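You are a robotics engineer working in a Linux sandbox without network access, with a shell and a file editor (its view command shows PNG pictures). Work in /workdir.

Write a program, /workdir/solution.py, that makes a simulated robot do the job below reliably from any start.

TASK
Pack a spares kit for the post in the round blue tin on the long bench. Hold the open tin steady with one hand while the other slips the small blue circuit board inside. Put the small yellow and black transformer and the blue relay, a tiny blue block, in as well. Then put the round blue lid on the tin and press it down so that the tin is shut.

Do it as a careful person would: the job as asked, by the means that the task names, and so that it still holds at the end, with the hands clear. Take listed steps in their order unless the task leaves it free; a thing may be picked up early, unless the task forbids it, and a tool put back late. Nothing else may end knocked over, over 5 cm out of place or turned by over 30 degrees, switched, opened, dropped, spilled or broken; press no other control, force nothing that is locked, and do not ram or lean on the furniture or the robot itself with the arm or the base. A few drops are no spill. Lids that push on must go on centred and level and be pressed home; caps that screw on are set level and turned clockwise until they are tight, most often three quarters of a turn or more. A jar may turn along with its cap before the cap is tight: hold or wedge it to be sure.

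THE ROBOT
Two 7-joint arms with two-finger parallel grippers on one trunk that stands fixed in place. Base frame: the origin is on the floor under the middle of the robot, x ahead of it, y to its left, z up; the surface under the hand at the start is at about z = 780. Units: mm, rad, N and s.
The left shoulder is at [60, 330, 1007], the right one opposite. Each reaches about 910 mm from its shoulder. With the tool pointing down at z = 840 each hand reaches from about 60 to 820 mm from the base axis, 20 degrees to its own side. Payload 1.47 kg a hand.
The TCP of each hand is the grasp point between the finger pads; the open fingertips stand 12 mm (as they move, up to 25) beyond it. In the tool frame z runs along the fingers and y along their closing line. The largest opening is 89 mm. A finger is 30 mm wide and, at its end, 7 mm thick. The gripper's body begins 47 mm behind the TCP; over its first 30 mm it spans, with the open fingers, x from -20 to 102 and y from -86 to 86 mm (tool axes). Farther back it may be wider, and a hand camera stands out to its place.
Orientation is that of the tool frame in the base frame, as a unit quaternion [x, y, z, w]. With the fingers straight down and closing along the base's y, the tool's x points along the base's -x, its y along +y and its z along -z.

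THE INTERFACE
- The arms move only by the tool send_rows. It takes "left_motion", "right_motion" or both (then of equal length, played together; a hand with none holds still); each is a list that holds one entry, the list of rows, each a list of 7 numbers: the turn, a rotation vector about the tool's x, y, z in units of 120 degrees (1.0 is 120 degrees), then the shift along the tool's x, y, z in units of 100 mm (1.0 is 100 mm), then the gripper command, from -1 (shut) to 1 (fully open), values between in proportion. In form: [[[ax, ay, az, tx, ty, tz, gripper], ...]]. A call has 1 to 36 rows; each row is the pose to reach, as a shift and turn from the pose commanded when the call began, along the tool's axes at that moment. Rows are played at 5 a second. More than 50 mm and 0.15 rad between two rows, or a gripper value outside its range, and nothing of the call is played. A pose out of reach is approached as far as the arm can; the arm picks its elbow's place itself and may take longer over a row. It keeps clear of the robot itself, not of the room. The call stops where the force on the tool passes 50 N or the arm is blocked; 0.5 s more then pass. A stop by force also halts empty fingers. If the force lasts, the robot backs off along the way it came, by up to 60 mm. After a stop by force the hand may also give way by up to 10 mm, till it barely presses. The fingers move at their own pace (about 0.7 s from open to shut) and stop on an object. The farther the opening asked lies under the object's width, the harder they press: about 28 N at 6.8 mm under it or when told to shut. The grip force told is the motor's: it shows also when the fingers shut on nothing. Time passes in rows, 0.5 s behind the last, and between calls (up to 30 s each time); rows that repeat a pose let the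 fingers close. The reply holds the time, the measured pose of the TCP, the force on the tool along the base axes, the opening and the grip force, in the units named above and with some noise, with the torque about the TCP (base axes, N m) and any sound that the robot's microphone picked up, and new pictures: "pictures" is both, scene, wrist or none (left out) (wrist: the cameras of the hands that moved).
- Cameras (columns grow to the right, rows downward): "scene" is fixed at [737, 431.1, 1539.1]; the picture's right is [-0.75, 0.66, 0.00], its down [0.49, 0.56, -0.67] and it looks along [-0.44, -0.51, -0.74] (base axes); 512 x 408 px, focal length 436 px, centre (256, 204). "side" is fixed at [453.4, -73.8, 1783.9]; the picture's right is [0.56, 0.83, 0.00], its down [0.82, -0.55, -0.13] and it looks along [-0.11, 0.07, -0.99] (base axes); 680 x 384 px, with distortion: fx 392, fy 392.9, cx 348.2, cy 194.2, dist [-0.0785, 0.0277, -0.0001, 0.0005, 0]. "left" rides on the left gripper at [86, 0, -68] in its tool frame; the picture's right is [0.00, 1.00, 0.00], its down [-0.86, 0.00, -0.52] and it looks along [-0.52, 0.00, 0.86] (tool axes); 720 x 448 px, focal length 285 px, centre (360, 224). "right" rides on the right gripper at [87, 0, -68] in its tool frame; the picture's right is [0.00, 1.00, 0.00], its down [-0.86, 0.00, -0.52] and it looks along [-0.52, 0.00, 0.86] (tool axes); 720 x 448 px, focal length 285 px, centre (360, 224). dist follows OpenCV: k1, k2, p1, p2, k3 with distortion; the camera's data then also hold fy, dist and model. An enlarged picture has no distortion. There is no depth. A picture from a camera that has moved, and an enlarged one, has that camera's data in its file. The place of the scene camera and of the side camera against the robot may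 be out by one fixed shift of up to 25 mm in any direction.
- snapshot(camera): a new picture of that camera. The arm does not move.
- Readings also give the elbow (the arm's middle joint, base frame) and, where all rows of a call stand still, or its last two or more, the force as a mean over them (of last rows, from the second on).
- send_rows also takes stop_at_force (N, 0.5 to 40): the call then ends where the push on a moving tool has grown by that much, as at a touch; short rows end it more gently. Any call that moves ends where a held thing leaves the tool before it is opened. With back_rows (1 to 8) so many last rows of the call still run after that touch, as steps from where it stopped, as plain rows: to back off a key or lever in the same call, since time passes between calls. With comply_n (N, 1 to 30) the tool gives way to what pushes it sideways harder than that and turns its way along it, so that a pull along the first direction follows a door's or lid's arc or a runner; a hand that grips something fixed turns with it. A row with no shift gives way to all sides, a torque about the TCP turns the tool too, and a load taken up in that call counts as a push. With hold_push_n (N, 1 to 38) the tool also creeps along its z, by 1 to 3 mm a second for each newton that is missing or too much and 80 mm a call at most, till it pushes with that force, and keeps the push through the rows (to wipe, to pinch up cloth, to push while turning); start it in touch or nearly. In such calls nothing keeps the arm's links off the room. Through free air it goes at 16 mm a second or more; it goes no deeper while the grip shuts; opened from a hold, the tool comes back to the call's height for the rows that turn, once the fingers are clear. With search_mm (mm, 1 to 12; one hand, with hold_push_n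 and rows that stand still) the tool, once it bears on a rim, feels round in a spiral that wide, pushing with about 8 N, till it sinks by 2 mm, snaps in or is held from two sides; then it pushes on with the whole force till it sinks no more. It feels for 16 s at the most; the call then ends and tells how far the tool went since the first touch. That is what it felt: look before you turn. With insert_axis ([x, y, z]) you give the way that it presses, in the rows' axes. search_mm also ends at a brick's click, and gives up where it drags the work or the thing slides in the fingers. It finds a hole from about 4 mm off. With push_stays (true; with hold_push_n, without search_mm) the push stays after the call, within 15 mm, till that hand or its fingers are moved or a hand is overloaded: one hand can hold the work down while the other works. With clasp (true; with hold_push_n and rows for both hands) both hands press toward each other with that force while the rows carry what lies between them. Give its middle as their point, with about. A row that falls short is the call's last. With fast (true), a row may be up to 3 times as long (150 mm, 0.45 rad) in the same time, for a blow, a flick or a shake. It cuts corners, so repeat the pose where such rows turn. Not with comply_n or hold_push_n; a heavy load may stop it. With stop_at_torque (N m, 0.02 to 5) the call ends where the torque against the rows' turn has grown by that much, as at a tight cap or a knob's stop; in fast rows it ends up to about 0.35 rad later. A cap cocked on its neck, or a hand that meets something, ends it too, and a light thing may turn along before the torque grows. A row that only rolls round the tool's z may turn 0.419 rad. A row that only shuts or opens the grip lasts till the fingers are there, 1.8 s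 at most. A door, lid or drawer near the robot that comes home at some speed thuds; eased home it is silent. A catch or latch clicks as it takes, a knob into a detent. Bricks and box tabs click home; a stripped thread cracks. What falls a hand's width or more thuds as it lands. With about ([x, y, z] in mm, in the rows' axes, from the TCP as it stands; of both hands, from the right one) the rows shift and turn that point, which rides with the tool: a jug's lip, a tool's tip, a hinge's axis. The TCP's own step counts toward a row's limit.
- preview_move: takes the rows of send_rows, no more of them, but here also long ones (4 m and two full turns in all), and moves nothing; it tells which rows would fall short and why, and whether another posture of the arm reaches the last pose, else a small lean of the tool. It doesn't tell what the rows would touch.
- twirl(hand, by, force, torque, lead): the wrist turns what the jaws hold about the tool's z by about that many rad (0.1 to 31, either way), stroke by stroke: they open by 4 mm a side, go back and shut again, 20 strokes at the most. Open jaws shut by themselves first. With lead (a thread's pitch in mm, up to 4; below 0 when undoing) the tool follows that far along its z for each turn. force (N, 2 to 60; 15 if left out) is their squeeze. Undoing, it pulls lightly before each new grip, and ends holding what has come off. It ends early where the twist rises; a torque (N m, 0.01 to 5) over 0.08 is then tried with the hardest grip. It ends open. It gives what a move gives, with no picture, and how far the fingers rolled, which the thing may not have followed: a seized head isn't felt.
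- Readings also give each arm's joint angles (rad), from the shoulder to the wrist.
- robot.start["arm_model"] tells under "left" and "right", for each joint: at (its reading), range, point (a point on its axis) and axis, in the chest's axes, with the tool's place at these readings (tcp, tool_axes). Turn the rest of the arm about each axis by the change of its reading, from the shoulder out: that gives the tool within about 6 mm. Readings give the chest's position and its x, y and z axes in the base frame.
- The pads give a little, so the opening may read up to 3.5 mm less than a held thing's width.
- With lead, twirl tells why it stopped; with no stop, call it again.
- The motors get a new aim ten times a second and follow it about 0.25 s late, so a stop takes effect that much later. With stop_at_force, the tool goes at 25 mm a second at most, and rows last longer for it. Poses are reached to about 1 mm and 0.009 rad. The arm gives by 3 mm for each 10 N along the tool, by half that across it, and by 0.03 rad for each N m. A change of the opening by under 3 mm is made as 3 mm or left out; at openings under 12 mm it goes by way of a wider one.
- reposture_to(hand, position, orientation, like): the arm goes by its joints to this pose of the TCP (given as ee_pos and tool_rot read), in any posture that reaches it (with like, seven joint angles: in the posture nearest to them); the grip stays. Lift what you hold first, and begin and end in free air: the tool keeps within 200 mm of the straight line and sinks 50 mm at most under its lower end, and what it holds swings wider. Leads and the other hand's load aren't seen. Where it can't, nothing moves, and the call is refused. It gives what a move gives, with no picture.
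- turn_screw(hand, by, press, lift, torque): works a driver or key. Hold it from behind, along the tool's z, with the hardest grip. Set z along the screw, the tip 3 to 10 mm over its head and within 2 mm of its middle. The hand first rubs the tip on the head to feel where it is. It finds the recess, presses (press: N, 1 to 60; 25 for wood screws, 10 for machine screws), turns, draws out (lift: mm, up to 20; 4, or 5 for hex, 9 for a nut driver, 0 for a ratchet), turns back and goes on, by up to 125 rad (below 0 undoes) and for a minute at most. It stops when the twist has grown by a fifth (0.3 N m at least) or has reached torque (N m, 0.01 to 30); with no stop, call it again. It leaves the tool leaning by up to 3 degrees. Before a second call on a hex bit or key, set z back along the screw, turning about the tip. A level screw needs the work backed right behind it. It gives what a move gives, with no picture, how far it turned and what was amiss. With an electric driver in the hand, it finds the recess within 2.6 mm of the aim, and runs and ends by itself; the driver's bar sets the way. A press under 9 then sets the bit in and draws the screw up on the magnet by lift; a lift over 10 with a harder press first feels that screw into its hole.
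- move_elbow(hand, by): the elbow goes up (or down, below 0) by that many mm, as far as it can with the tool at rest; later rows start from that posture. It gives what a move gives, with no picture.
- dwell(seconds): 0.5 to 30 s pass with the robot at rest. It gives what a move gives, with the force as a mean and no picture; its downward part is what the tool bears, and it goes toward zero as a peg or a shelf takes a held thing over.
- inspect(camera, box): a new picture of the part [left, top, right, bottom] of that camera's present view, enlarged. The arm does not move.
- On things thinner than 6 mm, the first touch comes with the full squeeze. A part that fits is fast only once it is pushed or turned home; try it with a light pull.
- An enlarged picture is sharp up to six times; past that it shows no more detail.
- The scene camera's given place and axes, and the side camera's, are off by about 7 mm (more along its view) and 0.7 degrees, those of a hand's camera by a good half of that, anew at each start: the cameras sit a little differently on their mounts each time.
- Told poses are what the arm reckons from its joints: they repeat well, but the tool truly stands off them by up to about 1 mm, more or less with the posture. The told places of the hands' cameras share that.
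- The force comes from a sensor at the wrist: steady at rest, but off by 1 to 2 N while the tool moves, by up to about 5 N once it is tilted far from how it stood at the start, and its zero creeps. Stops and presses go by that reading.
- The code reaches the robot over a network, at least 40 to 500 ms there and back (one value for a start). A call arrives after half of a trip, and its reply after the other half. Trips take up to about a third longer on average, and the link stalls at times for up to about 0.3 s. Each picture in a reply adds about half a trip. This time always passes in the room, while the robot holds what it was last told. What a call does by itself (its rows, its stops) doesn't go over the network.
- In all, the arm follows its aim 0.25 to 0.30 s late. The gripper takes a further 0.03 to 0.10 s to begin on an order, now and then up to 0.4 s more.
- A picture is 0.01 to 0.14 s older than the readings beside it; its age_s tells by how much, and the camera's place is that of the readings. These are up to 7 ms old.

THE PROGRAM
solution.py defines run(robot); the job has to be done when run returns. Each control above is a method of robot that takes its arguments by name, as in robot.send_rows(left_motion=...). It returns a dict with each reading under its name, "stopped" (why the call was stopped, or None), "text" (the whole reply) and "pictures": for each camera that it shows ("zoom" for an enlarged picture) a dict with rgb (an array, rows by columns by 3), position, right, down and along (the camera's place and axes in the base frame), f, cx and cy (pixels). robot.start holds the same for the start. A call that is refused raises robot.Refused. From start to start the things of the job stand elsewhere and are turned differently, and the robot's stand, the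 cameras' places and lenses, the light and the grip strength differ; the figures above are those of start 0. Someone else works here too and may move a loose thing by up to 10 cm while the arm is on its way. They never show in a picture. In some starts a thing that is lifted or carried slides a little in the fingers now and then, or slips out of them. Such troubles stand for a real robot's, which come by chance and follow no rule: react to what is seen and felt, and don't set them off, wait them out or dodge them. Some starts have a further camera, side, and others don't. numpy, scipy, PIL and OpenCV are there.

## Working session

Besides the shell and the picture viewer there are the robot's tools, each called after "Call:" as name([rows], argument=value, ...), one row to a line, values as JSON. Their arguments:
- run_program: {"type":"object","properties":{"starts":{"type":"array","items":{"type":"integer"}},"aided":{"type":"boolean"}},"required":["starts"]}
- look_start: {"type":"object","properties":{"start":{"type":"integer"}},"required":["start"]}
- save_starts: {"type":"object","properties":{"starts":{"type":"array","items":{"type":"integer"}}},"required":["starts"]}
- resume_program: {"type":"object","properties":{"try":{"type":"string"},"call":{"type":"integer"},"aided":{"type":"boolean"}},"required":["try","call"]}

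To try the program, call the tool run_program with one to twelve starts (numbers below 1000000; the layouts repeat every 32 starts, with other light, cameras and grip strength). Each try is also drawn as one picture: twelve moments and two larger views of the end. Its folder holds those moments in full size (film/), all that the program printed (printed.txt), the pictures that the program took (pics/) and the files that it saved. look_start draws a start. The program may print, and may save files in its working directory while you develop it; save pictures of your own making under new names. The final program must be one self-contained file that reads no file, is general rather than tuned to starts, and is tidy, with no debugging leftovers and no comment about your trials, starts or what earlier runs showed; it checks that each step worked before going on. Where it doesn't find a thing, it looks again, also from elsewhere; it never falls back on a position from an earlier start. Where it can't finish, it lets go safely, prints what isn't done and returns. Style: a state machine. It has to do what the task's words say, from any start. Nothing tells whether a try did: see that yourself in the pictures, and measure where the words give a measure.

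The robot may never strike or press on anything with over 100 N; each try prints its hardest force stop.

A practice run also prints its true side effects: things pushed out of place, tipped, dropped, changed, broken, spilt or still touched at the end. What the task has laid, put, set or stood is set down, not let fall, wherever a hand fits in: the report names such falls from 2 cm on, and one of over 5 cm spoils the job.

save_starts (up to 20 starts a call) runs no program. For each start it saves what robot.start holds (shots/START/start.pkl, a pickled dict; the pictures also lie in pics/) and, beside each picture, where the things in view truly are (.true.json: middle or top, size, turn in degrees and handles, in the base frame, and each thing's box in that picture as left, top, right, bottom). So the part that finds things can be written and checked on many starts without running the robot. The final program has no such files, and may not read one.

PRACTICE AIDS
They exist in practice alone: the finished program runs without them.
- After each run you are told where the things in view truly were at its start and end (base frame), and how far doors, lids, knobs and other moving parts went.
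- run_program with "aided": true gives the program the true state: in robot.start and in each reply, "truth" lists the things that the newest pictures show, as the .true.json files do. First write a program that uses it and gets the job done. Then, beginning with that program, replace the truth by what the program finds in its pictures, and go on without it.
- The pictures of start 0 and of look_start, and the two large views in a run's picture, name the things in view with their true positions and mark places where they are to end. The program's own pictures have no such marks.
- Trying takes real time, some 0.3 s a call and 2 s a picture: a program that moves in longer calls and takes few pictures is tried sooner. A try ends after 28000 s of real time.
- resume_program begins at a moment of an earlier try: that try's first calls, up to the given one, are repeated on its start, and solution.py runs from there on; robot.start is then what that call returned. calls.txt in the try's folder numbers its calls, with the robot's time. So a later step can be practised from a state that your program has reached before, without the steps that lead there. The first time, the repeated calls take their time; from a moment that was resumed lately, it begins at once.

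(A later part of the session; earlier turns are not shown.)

```bash
cd /workdir && cat src/f_job.py
```

```text
# -------------------------------------------------------------- state machine

PACKING_ORDER = ("board", "transformer", "relay")
GOOD_MATCH = {"board": 0.41, "transformer": 0.53, "relay": 0.56, "pot": 0.55}
# Places to look from (x, y to the arm's own side, z) and the camera's side in degrees.
OUTLOOKS = [((420, 150, 1120), 180), ((580, 100, 1080), 0), ((480, 280, 1060), -90), ((600, 220, 1000), 90),
            ((330, 60, 1080), 0), ((560, 0, 1000), -100)]
LOOK_HEIGHT = RIM + 105.0       # from here a camera sees the tin's whole rim and floor
HOOK_TILT, HOOK_LEAD, HOOK_DEPTH, HOOK_PULL = np.radians(6), 7.0, 6.0, 5.0
MOST_SETBACKS = 14


class Job:
    """Each state is a method that does one step, checks it and returns the next state."""

    def __init__(self, robot):
        self.robot = robot
        self.arms = {side: Arm(robot, side) for side in SIDE}
        self.calibrated = set()
        self.tin = self.lid = None      # their middles
        self.lid_foot = BENCH
        self.loose = {}                 # parts on the bench and the pot, by name
        self.packed = {}                # parts in the tin, placed relative to its middle
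        self.tumbled = set()            # parts that may lie on another side
        self.task = None                # name of what is being moved
        self.grasp = self.hold = None
        self.shut = False
        self.setbacks = 0

    def run(self):
        state = self.start
        while state:
            try:
                state = state()
            except (Setback, self.robot.Refused) as trouble:
                self.setbacks += 1
                print(f"{state.__name__} ({self.task}): {trouble}")
                if state == self.finish and self.setbacks > MOST_SETBACKS + 2:
                    break
                state = self.recover if self.setbacks <= MOST_SETBACKS else self.finish
        self.report()

    def report(self):
        undone = [f"the {name} is not in the tin" for name in PACKING_ORDER if name not in self.packed]
        undone += [] if self.shut else ["the tin is not shut"]
        print("Not done: " + "; ".join(undone) + "." if undone else "The kit is packed and the tin is shut.")

    # ---- what is known about the bench

    def rests(self, name):
        return (UPRIGHT,) + (TOPPLED[name] if name in self.tumbled else ())

    def bench_pixels(self, view):
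        known = view.clear.copy()
        if self.tin is not None:
            paint(known, view.project(drum(self.tin, TIN_RADIUS + 3, BENCH, RIM + 2)), 0.0)
        if self.lid is not None:
            paint(known, view.project(drum(self.lid, LID_RADIUS + 3, self.lid_foot, self.lid_foot + 16)), 0.0)
        return known

    def observe(self, arm):
        """Take a picture and bring up to date whatever it shows; returns the names of what was seen."""
        view = arm.look()
        seen = set()
        tin, lid = find_tin(view), find_lid(view)
        if tin:
            self.tin = tin.xy
            seen.add("tin")
        if lid:
            self.lid = lid.xy
            seen.add("lid")
        known = self.bench_pixels(view)
        for name in ("pot",) + tuple(name for name in PACKING_ORDER if name not in self.packed):
            old, new = self.loose.get(name), find_part(view, name, known, BENCH, self.rests(name))
            if new and new.match > GOOD_MATCH[name]:
                gone = old and np.all(view.sample(known, view.project(old.corners())) > 0.5)
                if not old or gone or new.match > old.match or np.linalg.norm(new.xy - old.xy) < 25:
                    self.loose[name] = new
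                    seen.add(name)
                paint(known, view.project(new.corners(1.0)), 0.0)
        return seen

    def search(self, *names):
        """Look from one place after another until these things have been seen."""
        missing = set(names)
        for (place, yaw), side in product(OUTLOOKS, SIDE):
            arm = self.arms[side]
            self.make_room(arm)
            ahead = azimuth(side, [place[0], place[1] * SIDE[side]])
            angles = [ahead + np.clip(wrap(np.radians(yaw) * SIDE[side] - ahead), -ROLL_LIMIT, ROLL_LIMIT) * 0.99, 0, 0]
            arm.travel(within_reach(side, np.multiply(place, [1, SIDE[side], 1]), angles), angles, OPEN)
            missing -= self.observe(arm)
            if not missing:
                return
            self.tumbled |= missing & set(PACKING_ORDER)
        raise Setback("could not find the " + " and the ".join(sorted(missing)))

    def obstacles(self, without=None):
        things = [part_obstacle(part) for name, part in self.loose.items() if name != without]
        if without != "tin":
            things.append(Obstacle(self.tin, RIM, TIN_RADIUS))
        if without != "lid" and self.lid is not None:
            things += [Obstacle(self.lid, self.lid_foot + LID_TOP, LID_RADIUS),
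                       Obstacle(self.lid, self.lid_foot + KNOB_TOP, KNOB_WIDTH / 2)]
        return things

    def holder_obstacles(self):
        return hand_obstacles(self.hold.position, self.hold.angles[0], self.hold.width) if self.hold else []

    def make_room(self, arm):
        """Park the other hand, unless it is holding the tin."""
        if not self.hold:
            self.arms[OTHER[arm.side]].park()

    def look_at_tin(self, arm, swing=0.0, height=LOOK_HEIGHT):
        """Look into the tin from above, following it if it has been moved.  Returns the view and the rim."""
        for attempt in range(3):
            angles = [azimuth(arm.side, self.tin) + (swing if attempt < 2 else swing / 2 + 1.0), 0.0, 0.0]
            arm.travel(within_reach(arm.side, at(self.tin, height + 40 * (attempt == 2)), angles), angles)
            view = arm.look()
            rim = find_tin(view)
            if rim:
                moved, self.tin = np.linalg.norm(rim.xy - self.tin), rim.xy
                if moved < 30 or attempt == 2:
                    return view, rim
        self.tin = None
        raise Setback("the tin is not where it was")

    def contents(self, view, names, carried=None):
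        """Which of these parts the view shows inside the tin."""
        known = np.zeros_like(view.clear)
        paint(known, view.project(ring(self.tin, TIN_INNER, RIM)), 1.0)
        known *= view.clear
        if carried is not None:
            paint(known, view.project(carried), 0.0)
        found = {}
        for name in names:
            part = find_part(view, name, known, TIN_FLOOR, (UPRIGHT,) + TOPPLED[name])
            if part and part.match > 0.8 * GOOD_MATCH[name] and np.linalg.norm(part.xy - self.tin) < TIN_INNER:
                found[name] = replace(part, xy=part.xy - self.tin)
                paint(known, view.project(part.corners()), 0.0)
        return found

    # ---- getting ready

    def start(self):
        for arm in self.arms.values():
            self.observe(arm)
        return self.choose

    def choose(self):
        """Go on with the first thing that isn't done."""
        if self.tin is None:
            self.search("tin")
        if len(self.calibrated) < 2:
            return self.calibrate
        self.task = next((name for name in PACKING_ORDER if name not in self.packed), "lid")
        if self.task == "lid":
            return self.pick_lid
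        if self.task not in self.loose:
            self.search(self.task)
        return self.plan_board if self.task == "board" else self.plan_part

    def calibrate(self):
        """Find how a camera sits on its mount from views of the rim, and test that on one more."""
        arm = self.arms[next(side for side in SIDE if side not in self.calibrated)]
        self.task = f"{arm.side} camera"
        self.make_room(arm)
        arm.opening = OPEN
        sense = np.sign(wrap(arm.angles[0] - azimuth(arm.side, arm.position))) or 1.0
        views, rims = zip(*[self.look_at_tin(arm, sense * np.radians(swing), RIM + height)
                            for swing, height in ((110, 135), (0, 135), (-110, 135), (-55, 65))])
        mount, middle, scatter = solve_mount(views, rims)
        if scatter > 0.7:
            raise Setback("the views of the tin disagree")
        arm.mount = mount
        if np.linalg.norm(self.look_at_tin(arm)[1].xy - middle) > 2.5:
            raise Setback("the tin moved while it was measured")
        self.calibrated.add(arm.side)
        arm.travel(within_reach(arm.side, [540, 120 * SIDE[arm.side], 1080], [0, 0, 0]), [0, 0, 0])
        self.observe(arm)
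        return self.choose

    # ---- the parts

    def plan_board(self):
        """Choose which hand holds the tin, and where, so that the other has a free way to the board."""
        board, options = self.loose["board"], []
        for side in SIDE:
            hold = plan_hold(OTHER[side], self.tin, self.obstacles("tin"), board.xy)
            grasp = hold and plan_grasp(side, board, self.obstacles("board")
                                        + hand_obstacles(hold.position, hold.angles[0], hold.width))
            if grasp and reach_margin(side, at(self.tin, HOVER + 20), [azimuth(side, self.tin), 0, 0]) > -20:
                line = np.linspace(SHOULDER[side][:2], board.xy, 40)
                apart = np.linalg.norm(line - hold.position[:2], axis=1).min()
                options.append((grasp.score + 0.05 * min(apart, 220.0), grasp))
        if not options:
            del self.loose["board"]
            raise Setback("it is out of reach")
        self.grasp = max(options, key=lambda option: option[0])[1]
        return self.pick_part if self.grasp.awkward else self.hold_tin

    def hold_tin(self):
        arm = self.arms[OTHER[self.grasp.side]]
        self.make_room(arm)
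        self.look_at_tin(arm)
        self.observe(arm)
        hold = plan_hold(arm.side, self.tin, self.obstacles("tin"), self.loose["board"].xy)
        if not hold:
            raise Setback("the tin is out of reach")
        arm.travel(at(hold.position, HOVER), hold.angles, hold.opening)
        arm.settle(at(hold.position, HOVER), hold.angles)
        if arm.lower(hold.position, hold.angles):
            raise Setback("a finger met something above the rim")
        arm.set_fingers(0.0)
        self.hold = hold
        if not 2.0 < arm.gap < 9.0:
            raise Setback("the fingers missed the wall")
        return self.pick_part

    def plan_part(self):
        grasps = [plan_grasp(side, self.loose[self.task], self.obstacles(self.task)) for side in SIDE]
        if not any(grasps):
            del self.loose[self.task]
            raise Setback("it is out of reach")

        def merit(grasp):
            to_tin = reach_margin(grasp.side, at(self.tin, LOOK_HEIGHT), [azimuth(grasp.side, self.tin), 0, 0])
            return grasp.score + 0.01 * reach_margin(grasp.side, grasp.position, grasp.angles) + 0.3 * min(to_tin, 0)

        self.grasp = max(filter(None, grasps), key=merit)
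        return self.pick_part

    def pick_part(self):
        arm, name = self.arms[self.grasp.side], self.task
        self.make_room(arm)
        for _ in range(4):
            grasp = self.grasp
            arm.travel(at(grasp.position, HOVER), grasp.angles, OPEN)
            if name not in self.observe(arm):
                del self.loose[name]
                raise Setback("it is not where it was seen")
            self.grasp = plan_grasp(arm.side, self.loose[name], self.obstacles(name) + self.holder_obstacles())
            if not self.grasp:
                raise Setback("it is out of this hand's reach")
            if np.linalg.norm(self.grasp.position - grasp.position) < 20:
                break
        grasp = self.grasp
        arm.travel(at(grasp.position, HOVER), grasp.angles, grasp.opening)
        arm.settle(at(grasp.position, HOVER), grasp.angles)
        if arm.lower(grasp.position, grasp.angles) and arm.position[2] > grasp.position[2] + 2:
            raise Setback("a finger met something on the way down")
        arm.set_fingers(0.0)
        if not grasp.width - 5 < arm.gap < grasp.width + 7:
            raise Setback(f"the fingers shut to {arm.gap:.0f} mm")
        arm.held = grasp
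        del self.loose[name]
        self.tumbled.add(name)
        arm.rise(arm.safe_height)
        return self.shift_part if grasp.awkward else self.place_part

    def shift_part(self):
        """Set the part down in the open, to take it again with a better grip."""
        arm = self.arms[self.grasp.side]
        self.grasp.position = plan_shift(self.grasp, self.obstacles() + self.holder_obstacles())
        self.put_back(arm)
        self.observe(arm)
        self.release_tin()
        return self.choose

    def place_part(self):
        arm, grasp = self.arms[self.grasp.side], self.grasp
        if not self.hold:
            view, _ = self.look_at_tin(arm)
            carried = arm.position + np.concatenate([grasp.load * 1.2, grasp.load * [1.3, 1.3, -0.3]]) @ arm.axes.T
            self.packed.update(self.contents(view, list(self.packed), carried))
        inside = [part_obstacle(replace(part, xy=part.xy + self.tin)) for part in self.packed.values()]
        position, angles = plan_setting(grasp, self.tin, inside + self.holder_obstacles())
        if position is None:
            raise Setback("the tin is out of this hand's reach")
        above = at(position, arm.safe_height)
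        if self.hold:
            away = self.tin - self.hold.position[:2]
            arm.travel(within_reach(arm.side, above + at(0.8 * away, 0), angles), angles)
            holder = self.arms[self.hold.side]
            holder.rest()
            if holder.gap < 2.0:
                raise Setback("the tin is no longer held")
        arm.travel(above, angles)
        arm.settle(above, angles)
        if arm.feel_down(position, angles) > 18:
            raise Setback("it met something above the tin's floor")
        arm.let_go()
        arm.rise(HOVER + 10)
        if self.hold:
            arm.move(arm.position + at(0.8 * away, 0))
            self.release_tin()
        return self.check_part

    def release_tin(self):
        if self.hold:
            holder, self.hold = self.arms[self.hold.side], None
            holder.set_fingers(HOLD_OPENING)
            holder.park()

    def check_part(self):
        arm = self.arms[self.grasp.side]
        arm.opening = OPEN
        for swing in (0.0, 1.6, -1.6):
            view, _ = self.look_at_tin(arm, swing)
            self.packed.update(self.contents(view, [*self.packed, self.task]))
            if self.task in self.packed:
                return self.choose
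        raise Setback("it does not show in the tin")

    # ---- the lid

    def pick_lid(self):
        if self.lid is None:
            self.search("lid")

        def least_reach(side):
            return min(reach_margin(side, at(xy, HOVER + 30), [azimuth(side, xy), 0, 0]) for xy in (self.lid, self.tin))

        arm = self.arms[max(SIDE, key=least_reach)]
        self.make_room(arm)
        arm.opening = OPEN
        self.look_at_tin(arm)
        for _ in range(3):
            angles = np.array([azimuth(arm.side, self.tin), 0.0, 0.0])
            arm.travel(within_reach(arm.side, at(self.lid, HOVER + 20), angles), angles)
            lid, before = find_lid(arm.look()), self.lid
            self.lid = lid and lid.xy
            if not lid:
                raise Setback("it is not where it was seen")
            if np.linalg.norm(lid.xy - before) < 25:
                break
        position = at(self.lid, self.lid_foot + LID_TOP + 3.0 + tip_length(KNOB_WIDTH))
        load = (ring(self.lid, LID_RADIUS, self.lid_foot, 24) - position) @ tool_axes(*angles)
        self.grasp = Grasp(arm.side, position, angles, 50.0, KNOB_WIDTH, load)
        arm.travel(at(position, HOVER), angles, self.grasp.opening)
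        arm.settle(at(position, HOVER), angles)
        if arm.lower(position, angles) and arm.position[2] > position[2] + 3:
            raise Setback("a finger met something on the way down")
        arm.set_fingers(0.0)
        if abs(arm.gap - KNOB_WIDTH) > 4:
            raise Setback(f"the fingers shut to {arm.gap:.0f} mm")
        arm.held, self.lid = self.grasp, None
        return self.fit_lid

    def lid_in_hand(self, arm):
        """The middle of the held lid's lower edge and its axis, in the tool frame."""
        middle = arm.held.load.mean(0)
        traced = trace_lid(arm.look(), arm.position + arm.axes @ middle, True)
        if not traced or traced[2] < 0.15:
            return middle, np.array([0.0, 0.0, -1.0])
        return (traced[0] - arm.position) @ arm.axes, traced[1] @ arm.axes

    def fit_lid(self):
        """Hook the tilted lid's low edge over the wall, draw it against the wall, level it and lower it."""
        arm, angles = self.arms[self.grasp.side], self.grasp.angles
        arm.travel(at(self.tin, arm.safe_height), angles)
        middle, axis = self.lid_in_hand(arm)
        level = Rotation.align_vectors([UP], [tool_axes(*angles) @ axis])[0].as_matrix() @ tool_axes(*angles)
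        low_side = at(heading(angles[0] - np.pi / 2), 0)

        def pose(lead, height, tilt):
            tilted = turn(np.cross(UP, low_side) * tilt)
            low_point = at(self.tin, RIM + height) + (lead + LID_RADIUS) * low_side
            return low_point - tilted @ (LID_RADIUS * low_side + level @ middle), tilted @ level

        def sweep(start, end, count):
            return [pose(*values) for values in np.linspace(start, end, count + 1)[1:]]

        poised, dipped = (HOOK_LEAD, 14.0, HOOK_TILT), (HOOK_LEAD, -HOOK_DEPTH, HOOK_TILT)
        hooked, levelled = (-HOOK_PULL, -HOOK_DEPTH, HOOK_TILT), (-HOOK_PULL, -HOOK_DEPTH, 0.0)
        eased = (1.5 - HOOK_PULL, -HOOK_DEPTH - 2, 0.0)
        position, axes = pose(*poised)
        touched = arm.lower(position, tool_angles(axes))
        if not touched:
            arm.settle(position, tool_angles(axes))
            touched = (arm.play(sweep(poised, dipped, 8), 4.0) or arm.play(sweep(dipped, hooked, 6), 10.0)
                       or arm.play(sweep(hooked, levelled, 7) + [pose(*eased)], 10.0))
        position, axes = pose(eased[0], LID_SEAT - RIM, 0.0)
        if not touched:
            arm.move(position - 5 * UP, tool_angles(axes), 1.0, 4.0)
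        if abs(arm.position[2] - position[2]) > 4:
            raise Setback("it did not go over the rim")
        self.lid, self.lid_foot = (arm.position + arm.axes @ middle)[:2], LID_SEAT
        self.tin = self.lid
        arm.move(arm.position + 0.8 * UP)
        arm.held = None
        arm.set_fingers(45.0)
        return self.press_lid

    def press_lid(self):
        """Press on the knob with shut fingertips, harder and harder until the lid snaps home."""
        arm, angles = self.arms[self.grasp.side], self.grasp.angles
        knob = at(self.lid, LID_SEAT + KNOB_TOP + tip_length(0.0))
        arm.rise(knob[2] + 14)
        arm.set_fingers(0.0)
        arm.settle(knob + 14 * UP, angles)
        unloaded = arm.rest()
        higher = arm.feel_down(knob, angles)
        if abs(higher) > 5:
            raise Setback("the knob is not at the height of a seated lid")
        for _ in range(16):
            push = arm.rest() - unloaded
            if push > (15.0 if arm.sounds[-1:] == ["snap"] else 46.0):
                break
            arm.move(arm.position - 1.4 * UP, touch=20.0)
        arm.move(arm.position + 12 * UP, pace=3.0)
        return self.check_lid

    def check_lid(self):
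        arm = self.arms[self.grasp.side]
        arm.travel(at(self.lid, LOOK_HEIGHT + 30), self.grasp.angles, OPEN)
        traced = trace_lid(arm.look(), at(self.lid, LID_SEAT), True)
        if not traced or traced[1][2] < np.cos(np.radians(3)) or abs(traced[0][2] - LID_SEAT) > 7:
            raise Setback("it does not sit level on the tin")
        self.shut = True
        return self.finish

    # ---- setbacks and the end

    def put_back(self, arm):
        """Set down on the bench what a hand carries, where it was taken from."""
        grasp = arm.held
        arm.travel(at(grasp.position, arm.safe_height), grasp.angles)
        arm.feel_down(grasp.position, grasp.angles)
        arm.let_go()
        arm.rise(HOVER)

    def free_hands(self):
        for arm in self.arms.values():
            if self.hold and arm.side == self.hold.side:
                continue
            if arm.held and arm.gap > arm.held.width / 2:
                self.put_back(arm)
            arm.held = None
            if arm.opening == 0 and arm.position[2] < HOVER - 5 and arm.gap > 2:
                arm.let_go()
            arm.park()
        self.release_tin()

    def recover(self):
        """Let go of everything and see afresh where things are."""
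        self.free_hands()
        self.search("tin")
        if self.task in PACKING_ORDER and self.task not in self.packed:
            arm = self.arms["right" if self.tin[1] < 0 else "left"]
            self.make_room(arm)
            view, _ = self.look_at_tin(arm)
            self.packed.update(self.contents(view, [*self.packed, self.task]))
        return self.choose

    def finish(self):
        self.free_hands()
        return None


def run(robot):
    Job(robot).run()
```

```bash
cd /workdir && ls runs/ && ls runs/012_start1 runs/012_start1/film && sed -n 1,140p runs/012_start1/dbg.txt | cut -c1-260
```

```text
003_start0
004_start0
005_start0
006_start0
007_start0
008_start0
009_start1
009_start10
009_start13
009_start2
009_start23
009_start24
009_start28
009_start29
009_start3
009_start6
009_start7
009_start8
010_start2
011_start0
011_start1
011_start2
012_start0
012_start1
012_start2
runs/012_start1:
calls.txt
dbg.txt
film
film.png
log.pkl
pics
printed.txt
solution.py

runs/012_start1/film:
00_0s.png
01_39s.png
02_66s.png
03_103s.png
04_152s.png
05_224s.png
06_280s.png
07_387s.png
08_534s.png
09_703s.png
10_785s.png
11_875s.png
== start None
  1 0.0 snaps l n0 fNone p[ 358.7  156.7 1151. ] a[179.9   0.   -0.2] F[0. 0. 0.] g88.8  
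      truth [('timing ', [617.0, 31.0, 786.0], 169.0, 0), ('biscuit', [335.0, -46.0, 822.0], 106.0, 0), ('transfo', [640.0, 122.0, 795.0], 173.0, 0), ('relay', [539.0, -128.0, 790.0], 33.0, 0), ('lid', [400.0, 250.0, 797.0], 180.0, 0)]
       find_tin [329.5 -46.9] r95.8 s0.86
       trace_lid [396.  247.6 780. ] [0. 0. 1.] 0.9055555555555556
       find_lid [396.  247.6] r101.0 s0.91
       find_part pot [ 394.  -239.5] yaw44 m0.77 s0.97 size[ 76.  76. 100.]
       find_part board [607.5  30.3] yaw170 m0.59 s1.00 size[100.  60.  12.]
       find_part transformer [631.5 118.3] yaw172 m0.73 s1.00 size[42. 34. 30.]
       find_part relay [ 529.6 -128.5] yaw28 m0.81 s1.00 size[28. 16. 20.]
  2 0.0 snaps r n0 fNone p[ 360.9 -151.5 1157.9] a[180.  -0.   0.] F[0. 0. 0.] g88.8  
      truth [('timing ', [617.0, 31.0, 786.0], 169.0, 0), ('biscuit', [335.0, -46.0, 822.0], 106.0, 0), ('transfo', [640.0, 122.0, 795.0], 173.0, 0), ('relay', [539.0, -128.0, 790.0], 33.0, 0), ('lid', [400.0, 250.0, 797.0], 180.0, 0)]
       find_tin [336.5 -46.2] r94.9 s0.81
       trace_lid [402.4 247.1 780. ] [0. 0. 1.] 0.8111111111111111
       find_lid [402.4 247.1] r101.0 s0.81
       find_part pot [ 401.7 -238.6] yaw27 m0.80 s1.00 size[ 76.  76. 100.]
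       find_part board [610.6  28.2] yaw168 m0.40 s0.74 size[100.  60.  12.]
       find_part relay [ 534.9 -128.5] yaw42 m0.78 s1.00 size[28. 16. 20.]
== choose None
== calibrate None
  3 5.9 send_ r n20 fNone p[ 279.7 -430.5 1095.5] a[35.9 -0.2  0.1] F[-0.4 -0.2  0. ] g88.8  
  4 7.5 send_ r n5 fNone p[ 260.8 -499.9 1079.9] a[-0.1 -0.1  0.2] F[-0.1  0.3  0. ] g88.8  
  5 9.6 send_ l n7 fNone p[ 336.9  -46.9 1000.2] a[-163.7   -0.1    0. ] F[ 0.3 -0.2  0. ] g88.8  
  6 9.6 snaps l n0 fNone p[ 336.9  -46.9 1000.2] a[-163.7   -0.1    0. ] F[ 0.3 -0.2  0. ] g88.8  
      truth [('timing ', [617.0, 31.0, 786.0], 169.0, 0), ('biscuit', [335.0, -46.0, 822.0], 106.0, 0), ('transfo', [640.0, 122.0, 795.0], 173.0, 0), ('relay', [539.0, -128.0, 790.0], 33.0, 0), ('lid', [400.0, 250.0, 797.0], 180.0, 0)]
       find_tin [330.3 -48.8] r95.7 s1.00
  7 13.6 send_ l n15 fNone p[ 329.8  -48.1 1000.4] a[-54.3   0.1  -0.1] F[ 0.1 -0.2  0. ] g88.8  
  8 13.6 snaps l n0 fNone p[ 329.8  -48.1 1000.4] a[-54.3   0.1  -0.1] F[ 0.1 -0.2  0. ] g88.8  
      truth [('timing ', [617.0, 31.0, 786.0], 169.0, 0), ('biscuit', [335.0, -46.0, 822.0], 106.0, 0), ('transfo', [640.0, 122.0, 795.0], 173.0, 0), ('relay', [539.0, -128.0, 790.0], 33.0, 0), ('lid', [400.0, 250.0, 797.0], 180.0, 0)]
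       find_tin [337.7 -49.3] r96.0 s0.96
  9 17.5 send_ l n15 fNone p[338.  -49.2 999.8] a[56.1 -0.2 -0. ] F[-0.1 -0.2 -0.1] g88.8  
 10 17.5 snaps l n0 fNone p[338.  -49.2 999.8] a[56.1 -0.2 -0. ] F[-0.1 -0.2 -0.1] g88.8  
      truth [('timing ', [617.0, 31.0, 786.0], 169.0, 0), ('biscuit', [335.0, -46.0, 822.0], 106.0, 0), ('transfo', [640.0, 122.0, 795.0], 173.0, 0), ('relay', [539.0, -128.0, 790.0], 33.0, 0), ('lid', [400.0, 250.0, 797.0], 180.0, 0)]
       find_tin [335.6 -42.8] r95.8 s0.96
 11 20.0 send_ l n8 fNone p[334.8 -42.7 929.7] a[ 1.1 -0.  -0.1] F[-0.1  0.1  0.1] g88.8  
 12 20.0 snaps l n0 fNone p[334.8 -42.7 929.7] a[ 1.1 -0.  -0.1] F[-0.1  0.1  0.1] g88.8  
      truth [('timing ', [617.0, 31.0, 786.0], 169.0, 0), ('biscuit', [335.0, -46.0, 822.0], 106.0, 0), ('transfo', [640.0, 122.0, 795.0], 173.0, 0), ('relay', [539.0, -128.0, 790.0], 33.0, 0), ('lid', [400.0, 250.0, 797.0], 180.0, 0)]
       find_tin [339.  -45.6] r95.0 s0.77
       solve_mount [ 0.4  3.5 -1.6 -0.   0.   0. ] [334.2 -46.6] 0.23568813111896028
 13 22.6 send_ l n8 fNone p[339.8 -45.8 970.2] a[-53.2  -0.1   0.2] F[ 0.1  0.3 -0.3] g88.8  
 14 22.6 snaps l n0 fNone p[339.8 -45.8 970.2] a[-53.2  -0.1   0.2] F[ 0.1  0.3 -0.3] g88.8  
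      truth [('timing ', [617.0, 31.0, 786.0], 169.0, 0), ('biscuit', [335.0, -46.0, 822.0], 106.0, 0), ('transfo', [640.0, 122.0, 795.0], 173.0, 0), ('relay', [539.0, -128.0, 790.0], 33.0, 0), ('lid', [400.0, 250.0, 797.0], 180.0, 0)]
       find_tin [334.3 -46.8] r97.5 s0.95
 15 25.1 send_ l n8 fNone p[ 539.8  120.  1080. ] a[ 0.2 -0.3  0. ] F[-0.2 -0.2  0.1] g88.8  
 16 25.1 snaps l n0 fNone p[ 539.8  120.  1080. ] a[ 0.2 -0.3  0. ] F[-0.2 -0.2  0.1] g88.8  
      truth [('timing ', [617.0, 31.0, 786.0], 169.0, 0), ('biscuit', [335.0, -46.0, 822.0], 106.0, 0), ('transfo', [640.0, 122.0, 795.0], 173.0, 0), ('relay', [539.0, -128.0, 790.0], 33.0, 0), ('lid', [400.0, 250.0, 797.0], 180.0, 0)]
       find_tin [333.5 -46.6] r97.0 s0.68
       trace_lid [398.3 249.9 780. ] [0. 0. 1.] 0.9111111111111111
       find_lid [398.3 249.9] r101.0 s0.91
       find_part pot [ 397.6 -242. ] yaw26 m0.88 s1.00 size[ 76.  76. 100.]
       find_part board [615.8  30.9] yaw170 m0.70 s0.98 size[100.  60.  12.]
       find_part transformer [639.2 121.3] yaw352 m0.83 s1.00 size[42. 34. 30.]
       find_part relay [ 535.6 -129.9] yaw34 m0.86 s1.00 size[28. 16. 20.]
== choose left camera
== calibrate left camera
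 17 28.7 send_ l n12 fNone p[ 260.2  501.  1079.6] a[ 0.   0.1 -0.1] F[ 0.2  0.  -0.2] g88.8  
 18 33.6 send_ r n20 fNone p[ 325.4  -86.9 1006.5] a[142.   -0.5   0.1] F[-0.4 -0.3  0.1] g88.8  
 19 34.6 send_ r n2 fNone p[ 334.2  -46.9 1000.4] a[156.3   0.1   0. ] F[ 0.2 -0.3  0.1] g88.8  
 20 34.6 snaps r n0 fNone p[ 334.2  -46.9 1000.4] a[156.3   0.1   0. ] F[ 0.2 -0.3  0.1] g88.8  
      truth [('timing ', [617.0, 31.0, 786.0], 169.0, 0), ('biscuit', [335.0, -46.0, 822.0], 106.0, 0), ('transfo', [640.0, 122.0, 795.0], 173.0, 0), ('relay', [539.0, -128.0, 790.0], 33.0, 0), ('lid', [400.0, 250.0, 797.0], 180.0, 0)]
       find_tin [335.6 -44.1] r93.5 s0.99
 21 38.6 send_ r n15 fNone p[334.9 -44.5 999.7] a[45.5  0.   0.1] F[0.2 0.3 0.1] g88.8  
 22 38.6 snaps r n0 fNone p[334.9 -44.5 999.7] a[45.5  0.   0.1] F[0.2 0.3 0.1] g88.8  
      truth [('timing ', [617.0, 31.0, 786.0], 169.0, 0), ('biscuit', [335.0, -46.0, 822.0], 106.0, 0), ('transfo', [640.0, 122.0, 795.0], 173.0, 0), ('relay', [539.0, -128.0, 790.0], 33.0, 0), ('lid', [400.0, 250.0, 797.0], 180.0, 0)]
       find_tin [336.7 -47.2] r93.7 s0.97
 23 42.5 send_ r n15 fNone p[ 336.5  -47.  1000.2] a[-64.4  -0.1   0.1] F[-0.2 -0.3  0.3] g88.8  
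 24 42.5 snaps r n0 fNone p[ 336.5  -47.  1000.2] a[-64.4  -0.1   0.1] F[-0.2 -0.3  0.3] g88.8  
      truth [('timing ', [617.0, 31.0, 786.0], 169.0, 0), ('biscuit', [335.0, -46.0, 822.0], 106.0, 0), ('transfo', [640.0, 122.0, 795.0], 173.0, 0), ('relay', [539.0, -128.0, 790.0], 33.0, 0), ('lid', [400.0, 250.0, 797.0], 180.0, 0)]
       find_tin [333.6 -47. ] r93.7 s0.97
 25 45.1 send_ r n8 fNone p[334.3 -47.6 929.2] a[-8.8  0.1  0.1] F[ 0.1 -0.3 -0.1] g88.8  
 26 45.1 snaps r n0 fNone p[334.3 -47.6 929.2] a[-8.8  0.1  0.1] F[ 0.1 -0.3 -0.1] g88.8  
      truth [('timing ', [617.0, 31.0, 786.0], 169.0, 0), ('biscuit', [335.0, -46.0, 822.0], 106.0, 0), ('transfo', [640.0, 122.0, 795.0], 173.0, 0), ('relay', [539.0, -128.0, 790.0], 33.0, 0), ('lid', [400.0, 250.0, 797.0], 180.0, 0)]
       find_tin [336.3 -48.1] r92.0 s0.76
       solve_mount [-1.9  0.6 -8.8 -0.  -0.   0. ] [335.1 -46. ] 0.26322280431578216
 27 47.6 send_ r n8 fNone p[336.5 -48.5 970.6] a[45.7 -0.2 -0.1] F[ 0.2 -0.5 -0.1] g88.8  
 28 47.6 snaps r n0 fNone p[336.5 -48.5 970.6] a[45.7 -0.2 -0.1] F[ 0.2 -0.5 -0.1] g88.8  
      truth [('timing ', [617.0, 31.0, 786.0], 169.0, 0), ('biscuit', [335.0, -46.0, 822.0], 106.0, 0), ('transfo', [640.0, 122.0, 795.0], 173.0, 0), ('relay', [539.0, -128.0, 790.0], 33.0, 0), ('lid', [400.0, 250.0, 797.0], 180.0, 0)]
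       find_tin [334.9 -45.9] r97.6 s0.97
 29 50.0 send_ r n7 fNone p[ 539.7 -119.6 1080. ] a[-0.3 -0.2  0.2] F[0.2 0.  0.3] g88.8  
 30 50.0 snaps r n0 fNone p[ 539.7 -119.6 1080. ] a[-0.3 -0.2  0.2] F[0.2 0.  0.3] g88.8  
      truth [('timing ', [617.0, 31.0, 786.0], 169.0, 0), ('biscuit', [335.0, -46.0, 822.0], 106.0, 0), ('transfo', [640.0, 122.0, 795.0], 173.0, 0), ('relay', [539.0, -128.0, 790.0], 33.0, 0), ('lid', [400.0, 250.0, 797.0], 180.0, 0)]
       find_tin [333.5 -45.4] r97.0 s0.72
       trace_lid [398.8 251.5 780. ] [0. 0. 1.] 0.9055555555555556
       find_lid [398.8 251.5] r101.0 s0.91
       find_part pot [ 395.7 -240.6] yaw15 m0.67 s0.85 size[ 76.  76. 100.]
       find_part board [616.8  30.9] yaw168 m0.69 s1.00 size[100.  60.  12.]
       find_part transformer [640.4 120.8] yaw170 m0.85 s1.00 size[42. 34. 30.]
       find_part relay [ 534.7 -129.8] yaw36 m0.84 s1.00 size[28. 16. 20.]
== choose right camera
== plan_board board
       plan_hold right [ 327.  -140.7  868. ] [-3.9  0.   0. ] op30.0 w5.0 sc34.0 awkFalse
       plan_grasp left [616.8  30.9 802.3] [348.   0.   0.] op80.0 w60.0 sc15.9 awkFalse
       plan_hold left [340.   49.9 868. ] [176.1   0.    0. ] op30.0 w5.0 sc34.0 awkFalse
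       plan_grasp right [616.8  30.9 802.3] [348.   0.   0.] op80.0 w60.0 sc15.6 awkFalse
== hold_tin board
 31 52.8 send_ r n7 fNone p[333.1 -46.5 968.4] a[46.5  0.  -0.5] F[0.1 0.1 0.2] g88.8  
 32 52.8 snaps r n0 fNone p[333.1 -46.5 968.4] a[46.5  0.  -0.5] F[0.1 0.1 0.2] g88.8  
      truth [('timing ', [617.0, 31.0, 786.0], 169.0, 0), ('biscuit', [335.0, -46.0, 822.0], 106.0, 0), ('transfo', [640.0, 122.0, 795.0], 173.0, 0), ('relay', [539.0, -128.0, 790.0], 33.0, 0), ('lid', [400.0, 250.0, 797.0], 180.0, 0)]
       find_tin [335.1 -45.9] r97.5 s0.97
 33 52.8 snaps r n0 fNone p[333.1 -46.5 968.4] a[46.5  0.  -0.5] F[0.1 0.1 0.2] g88.8  
      truth [('timing ', [617.0, 31.0, 786.0], 169.0, 0), ('biscuit', [335.0, -46.0, 822.0], 106.0, 0), ('transfo', [640.0, 122.0, 795.0], 173.0, 0), ('relay', [539.0, -128.0, 790.0], 33.0, 0), ('lid', [400.0, 250.0, 797.0], 180.0, 0)]
       find_tin [335.2 -46. ] r97.5 s0.99
       find_part pot [ 401.1 -243.1] yaw27 m0.67 s0.84 size[ 76.  76. 100.]
       find_part board [ 157.2 -411.3] yaw2 m0.26 s0.63 size[100.  60.  12.]
       find_part transformer [ 501.8 -521. ] yaw151 m0.30 s0.97 size[42. 34. 30.]
       find_part relay [ 537. -130.] yaw30 m0.93 s1.00 size[28. 16. 20.]
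       plan_hold right [ 328.7 -141.2  868. ] [-3.9  0.   0. ] op30.0 w5.0 sc34.0 awkFalse
 34 55.7 send_ r n7 fNone p[ 329.  -141.6  920.4] a[-4.  -0.2  0.2] F[ 0.1 -0.1  0.3] g30.0  
 35 56.5 send_ r n1 fNone p[ 328.4 -140.5  919.3] a[-3.9  0.2 -0.2] F[ 0.2 -0.1  0.1] g30.0  
 36 57.4 send_ r n1 fNone p[ 328.5 -142.   920.4] a[-3.9 -0.2  0.1] F[ 0.  -0.3  0.1] g30.0  
 37 60.4 send_ r n11 f4.0 p[ 328.9 -141.2  868.2] a[-3.9 -0.2  0.1] F[ 0.2 -0.2  0. ] g30.0  
 38 62.1 send_ r n3 fNone p[ 328.8 -141.3  868. ] a[-4.  -0.2  0.1] F[ 0.4 -0.6  0.3] g4.8  
== pick_part board
 39 66.0 send_ l n16 fNone p[616.8  30.1 918.4] a[-12.1  -0.2   0.3] F[0.6 0.2 0.1] g88.8  
 40 66.0 snaps l n0 fNone p[616.8  30.1 918.4] a[-12.1  -0.2   0.3] F[0.6 0.2 0.1] g88.8  
      truth [('timing ', [617.0, 31.0, 786.0], 169.0, 0), ('biscuit', [340.0, -47.0, 822.0], 102.0, 0), ('transfo', [640.0, 122.0, 795.0], 173.0, 0), ('relay', [539.0, -128.0, 790.0], 33.0, 0), ('lid', [400.0, 250.0, 797.0], 180.0, 0)]
       find_part pot [ 397.7 -241.6] yaw358 m0.40 s0.44 size[ 76.  76. 100.]
       find_part board [616.3  30.7] yaw170 m0.75 s1.00 size[100.  60.  12.]
       find_part transformer [638.9 120.2] yaw172 m0.76 s1.00 size[42. 34. 30.]
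       find_part relay [ 535.3 -129. ] yaw32 m0.92 s1.00 size[28. 16. 20.]
       plan_grasp left [616.3  30.7 802.3] [349.5   0.    0. ] op80.0 w60.0 sc15.8 awkFalse
 41 67.9 send_ l n1 fNone p[615.9  31.3 920. ] a[-10.6   0.2   0. ] F[ 0.4  0.  -0.3] g79.9  
 42 68.8 send_ l n1 fNone p[616.5  30.6 920.1] a[-10.6   0.2   0. ] F[0.1 0.  0. ] g79.9  
 43 73.5 send_ l n20 f4.0 p[615.9  30.8 821.1] a[-10.6  -0.2  -0.4] F[ 0.3 -0.2  0.2] g79.9  
 44 75.0 send_ l n4 f4.0 p[616.1  30.6 803.2] a[-10.4   0.1   0.1] F[0.2 0.2 0.1] g79.9  
 45 77.0 send_ l n3 fNone p[617.6  29.2 807.9] a[-10.6   0.1   0.4] F[ 0.7 -0.7  6.2] g7.0  
!! SETBACK the fingers shut to 7 mm
== recover board
 46 78.9 send_ l n3 fNone p[617.4  29.2 808.2] a[-10.6   0.1   0.4] F[ 0.3 -0.2  0.7] g16.3  
 47 80.8 send_ l n6 fNone p[616.5  30.4 914.5] a[-10.6   0.1   0.4] F[ 0.1  0.1 -0.6] g16.3  
 48 85.5 send_ l n16 fNone p[ 260.2  499.5 1080.3] a[-0.  -0.2 -0.1] F[ 0.2  0.1 -0.3] g88.8  
 49 87.2 send_ r n3 fNone p[ 328.7 -141.3  868. ] a[-3.9 -0.2 -0. ] F[ 0.1 -0.2  0.4] g30.0  
 50 88.5 send_ r n3 fNone p[ 328.4 -141.3  920.2] a[-3.9 -0.2  0.1] F[-0.1  0.  -0.1] g30.0  
 51 91.1 send_ r n10 fNone p[ 258.1 -499.8 1080.4] a[-0.2  0.2 -0.1] F[ 0.3 -0.1  0.4] g88.8  
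 52 96.6 send_ l n20 fNone p[ 387.9  220.7 1112.2] a[-142.7   -0.1   -0.1] F[-0.1 -0.2 -0.4] g88.8  
 53 98.3 send_ l n5 fNone p[ 420.1  150.2 1119.7] a[-178.7   -0.     0. ] F[ 0.6  0.2 -0.4] g88.8  
 54 98.3 snaps l n0 fNone p[ 420.1  150.2 1119.7] a[-178.7   -0.     0. ] F[ 0.6  0.2 -0.4] g88.8  
      truth [('timing ', [623.0, 55.0, 786.0], 169.0, 0), ('biscuit', [340.0, -47.0, 822.0], 102.0, 0), ('transfo', [640.0, 122.0, 795.0], 173.0, 0), ('relay', [539.0, -128.0, 790.0], 33.0, 0), ('lid', [400.0, 250.0, 797.0], 180.0, 0)]
       find_tin [339.3 -49.3] r96.7 s0.58
       trace_lid [400.6 248.2 780. ] [0. 0. 1.] 0.8555555555555555
```

```bash
cd /workdir && cat dev/off.py dev/data.py dev/base.py; ls dev
```

```text
import sys,glob,json; sys.path.insert(0,'/workdir/dev')
from data import *
import time
exec(''.join(open(f).read() for f in sorted(glob.glob('/workdir/src/[a-d]_*.py'))))
np.set_printoptions(precision=1,suppress=True,linewidth=200)
def mk(l,mount=np.zeros(6)):
    h=l['cam'];st=l['st']
    return View(l['pic'],mount,np.array(st[h+'_ee_pos']),Rotation.from_quat(st[h+'_tool_rot']).as_matrix(),st[h+'_finger_gap'])
def truth(l,n):
    t=[t for t in l['st'].get('truth',[]) if t['name']==n and t['centre'][2]!=806]
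    return t[0] if t else None
import pickle,glob,numpy as np,cv2
def load(s,run='009'): return pickle.load(open(f'/workdir/runs/{run}_start{s}/log.pkl','rb'))
S=[1,2,3,6,7,8,10,13,23,24,28,29]
def sheet(ims,n=3,w=600,name='/workdir/v/a.png'):
    ims=[cv2.resize(i,(w,int(w*i.shape[0]/i.shape[1])),interpolation=cv2.INTER_AREA) for i in ims]
    H=max(i.shape[0] for i in ims); ims=[np.pad(i,((0,H-i.shape[0]),(0,0),(0,0))) for i in ims]
    while len(ims)%n: ims.append(ims[0]*0)
    cv2.imwrite(name,np.vstack([np.hstack(ims[i:i+n]) for i in range(0,len(ims),n)])[:,:,::-1])
def label(im,t): return cv2.putText(np.ascontiguousarray(im).copy(),t,(5,20),0,.7,(255,0,0),2)
import numpy as np, cv2, pickle, time
from scipy.spatial.transform import Rotation as Rot
SH={'left':np.array([60.,330.]),'right':np.array([60.,-330.])}
def Rz(a): return Rot.from_rotvec([0,0,a]).as_matrix()
def Ry(a): return Rot.from_rotvec([0,a,0]).as_matrix()
def Rx(a): return Rot.from_rotvec([a,0,0]).as_matrix()
def wrap(a): return (a+np.pi)%(2*np.pi)-np.pi
def tool(yaw,pitch=0.,roll=0.):
    return Rz(yaw)@np.diag([1.,-1,-1])@Ry(pitch)@Rx(roll)
D=np.radians
class Bot:
    def __init__(s,robot):
        s.r=robot; s.st=dict(robot.start); s.grip={h:s.st[h+'_finger_gap'] for h in SH}; s.log=[]
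    def upd(s,r):
        s.st.update(r); return r
    def pose(s,h): return np.array(s.st[h+'_ee_pos']),Rot.from_quat(s.st[h+'_tool_rot']).as_matrix()
    def ypr(s,R):
        y,p,r=Rot.from_matrix(R@np.diag([1.,-1,-1])).as_euler('ZYX'); return np.array([y,-p,r])
    def az(s,h,p): return np.arctan2(p[1]-SH[h][1],p[0]-SH[h][0])
    def rows(s,h,p1,ypr,gap,step=40,turn=.13,n=None):
        p0,R0=s.pose(h); a0=s.ypr(R0); p1=np.array(p1,float); a1=np.array(ypr,float)
        a0[0]=s.az(h,p0)+wrap(a0[0]-s.az(h,p0)); a1[0]=s.az(h,p1)+wrap(a1[0]-s.az(h,p1))
        n=n or max(1,int(np.ceil(max(np.linalg.norm(p1-p0)/step,np.linalg.norm(a1-a0)/turn))))
        out=[]
        for i in range(1,n+1):
            t=i/n; out.append((p0+(p1-p0)*t,tool(*(a0+(a1-a0)*t))))
        return out
    def enc(s,h,poses,gap):
        p0,R0=s.pose(h)
        return [[*(Rot.from_matrix(R0.T@R).as_rotvec()/D(120)),*(R0.T@(p-p0)/100),float(np.clip(gap/44.5-1,-1,1))] for p,R in poses]
    def go(s,h,p,ypr,gap=None,step=40,n=None,**kw):
        if gap is not None: s.grip[h]=gap
        P=s.rows(h,p,ypr,gap,step,n=n)
        while P:
            k=P[:20] if len(P)>20 and not n else P; P=P[len(k):]
            r=s.upd(s.r.send_rows(**{h+'_motion':[[[float(x) for x in row] for row in s.enc(h,k,s.grip[h])]]},**kw))
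            if r['stopped']: break
        q,R=s.pose(h)
        print(h,'go',np.round(p,1),np.round(np.degrees(ypr)),'->',q,np.round(np.degrees(s.ypr(R)),1),'F',r[h+'_force'],'T',r[h+'_torque'],'gap',r[h+'_finger_gap'],r[h+'_grip_force'],'t',r['clock'],r['stopped'])
        return r
    def snap(s,cam,tag='',box=None):
        r=s.r.snapshot(camera=cam) if box is None else s.r.inspect(camera=cam,box=box)
        s.upd(r); pic=r['pictures'][cam if box is None else 'zoom']
        s.log.append(dict(tag=tag,cam=cam,pic=pic,st={k:v for k,v in s.st.items() if k not in('pictures','arm_model')}))
        return pic
    def save(s): pickle.dump(s.log,open('log.pkl','wb'))
base.py
data.py
e1.py
e2.py
e3.py
e4.py
e5.py
e6.py
e7.py
e8.py
handgrid.py
hook.py
mounts.pkl
off.py
t1.py
t2.py
t3.pkl
t3.py
t3r.py
t4.py
t5.py
t6.pkl
t6.py
t7.py
tags.py
v1.py
v2.py
```

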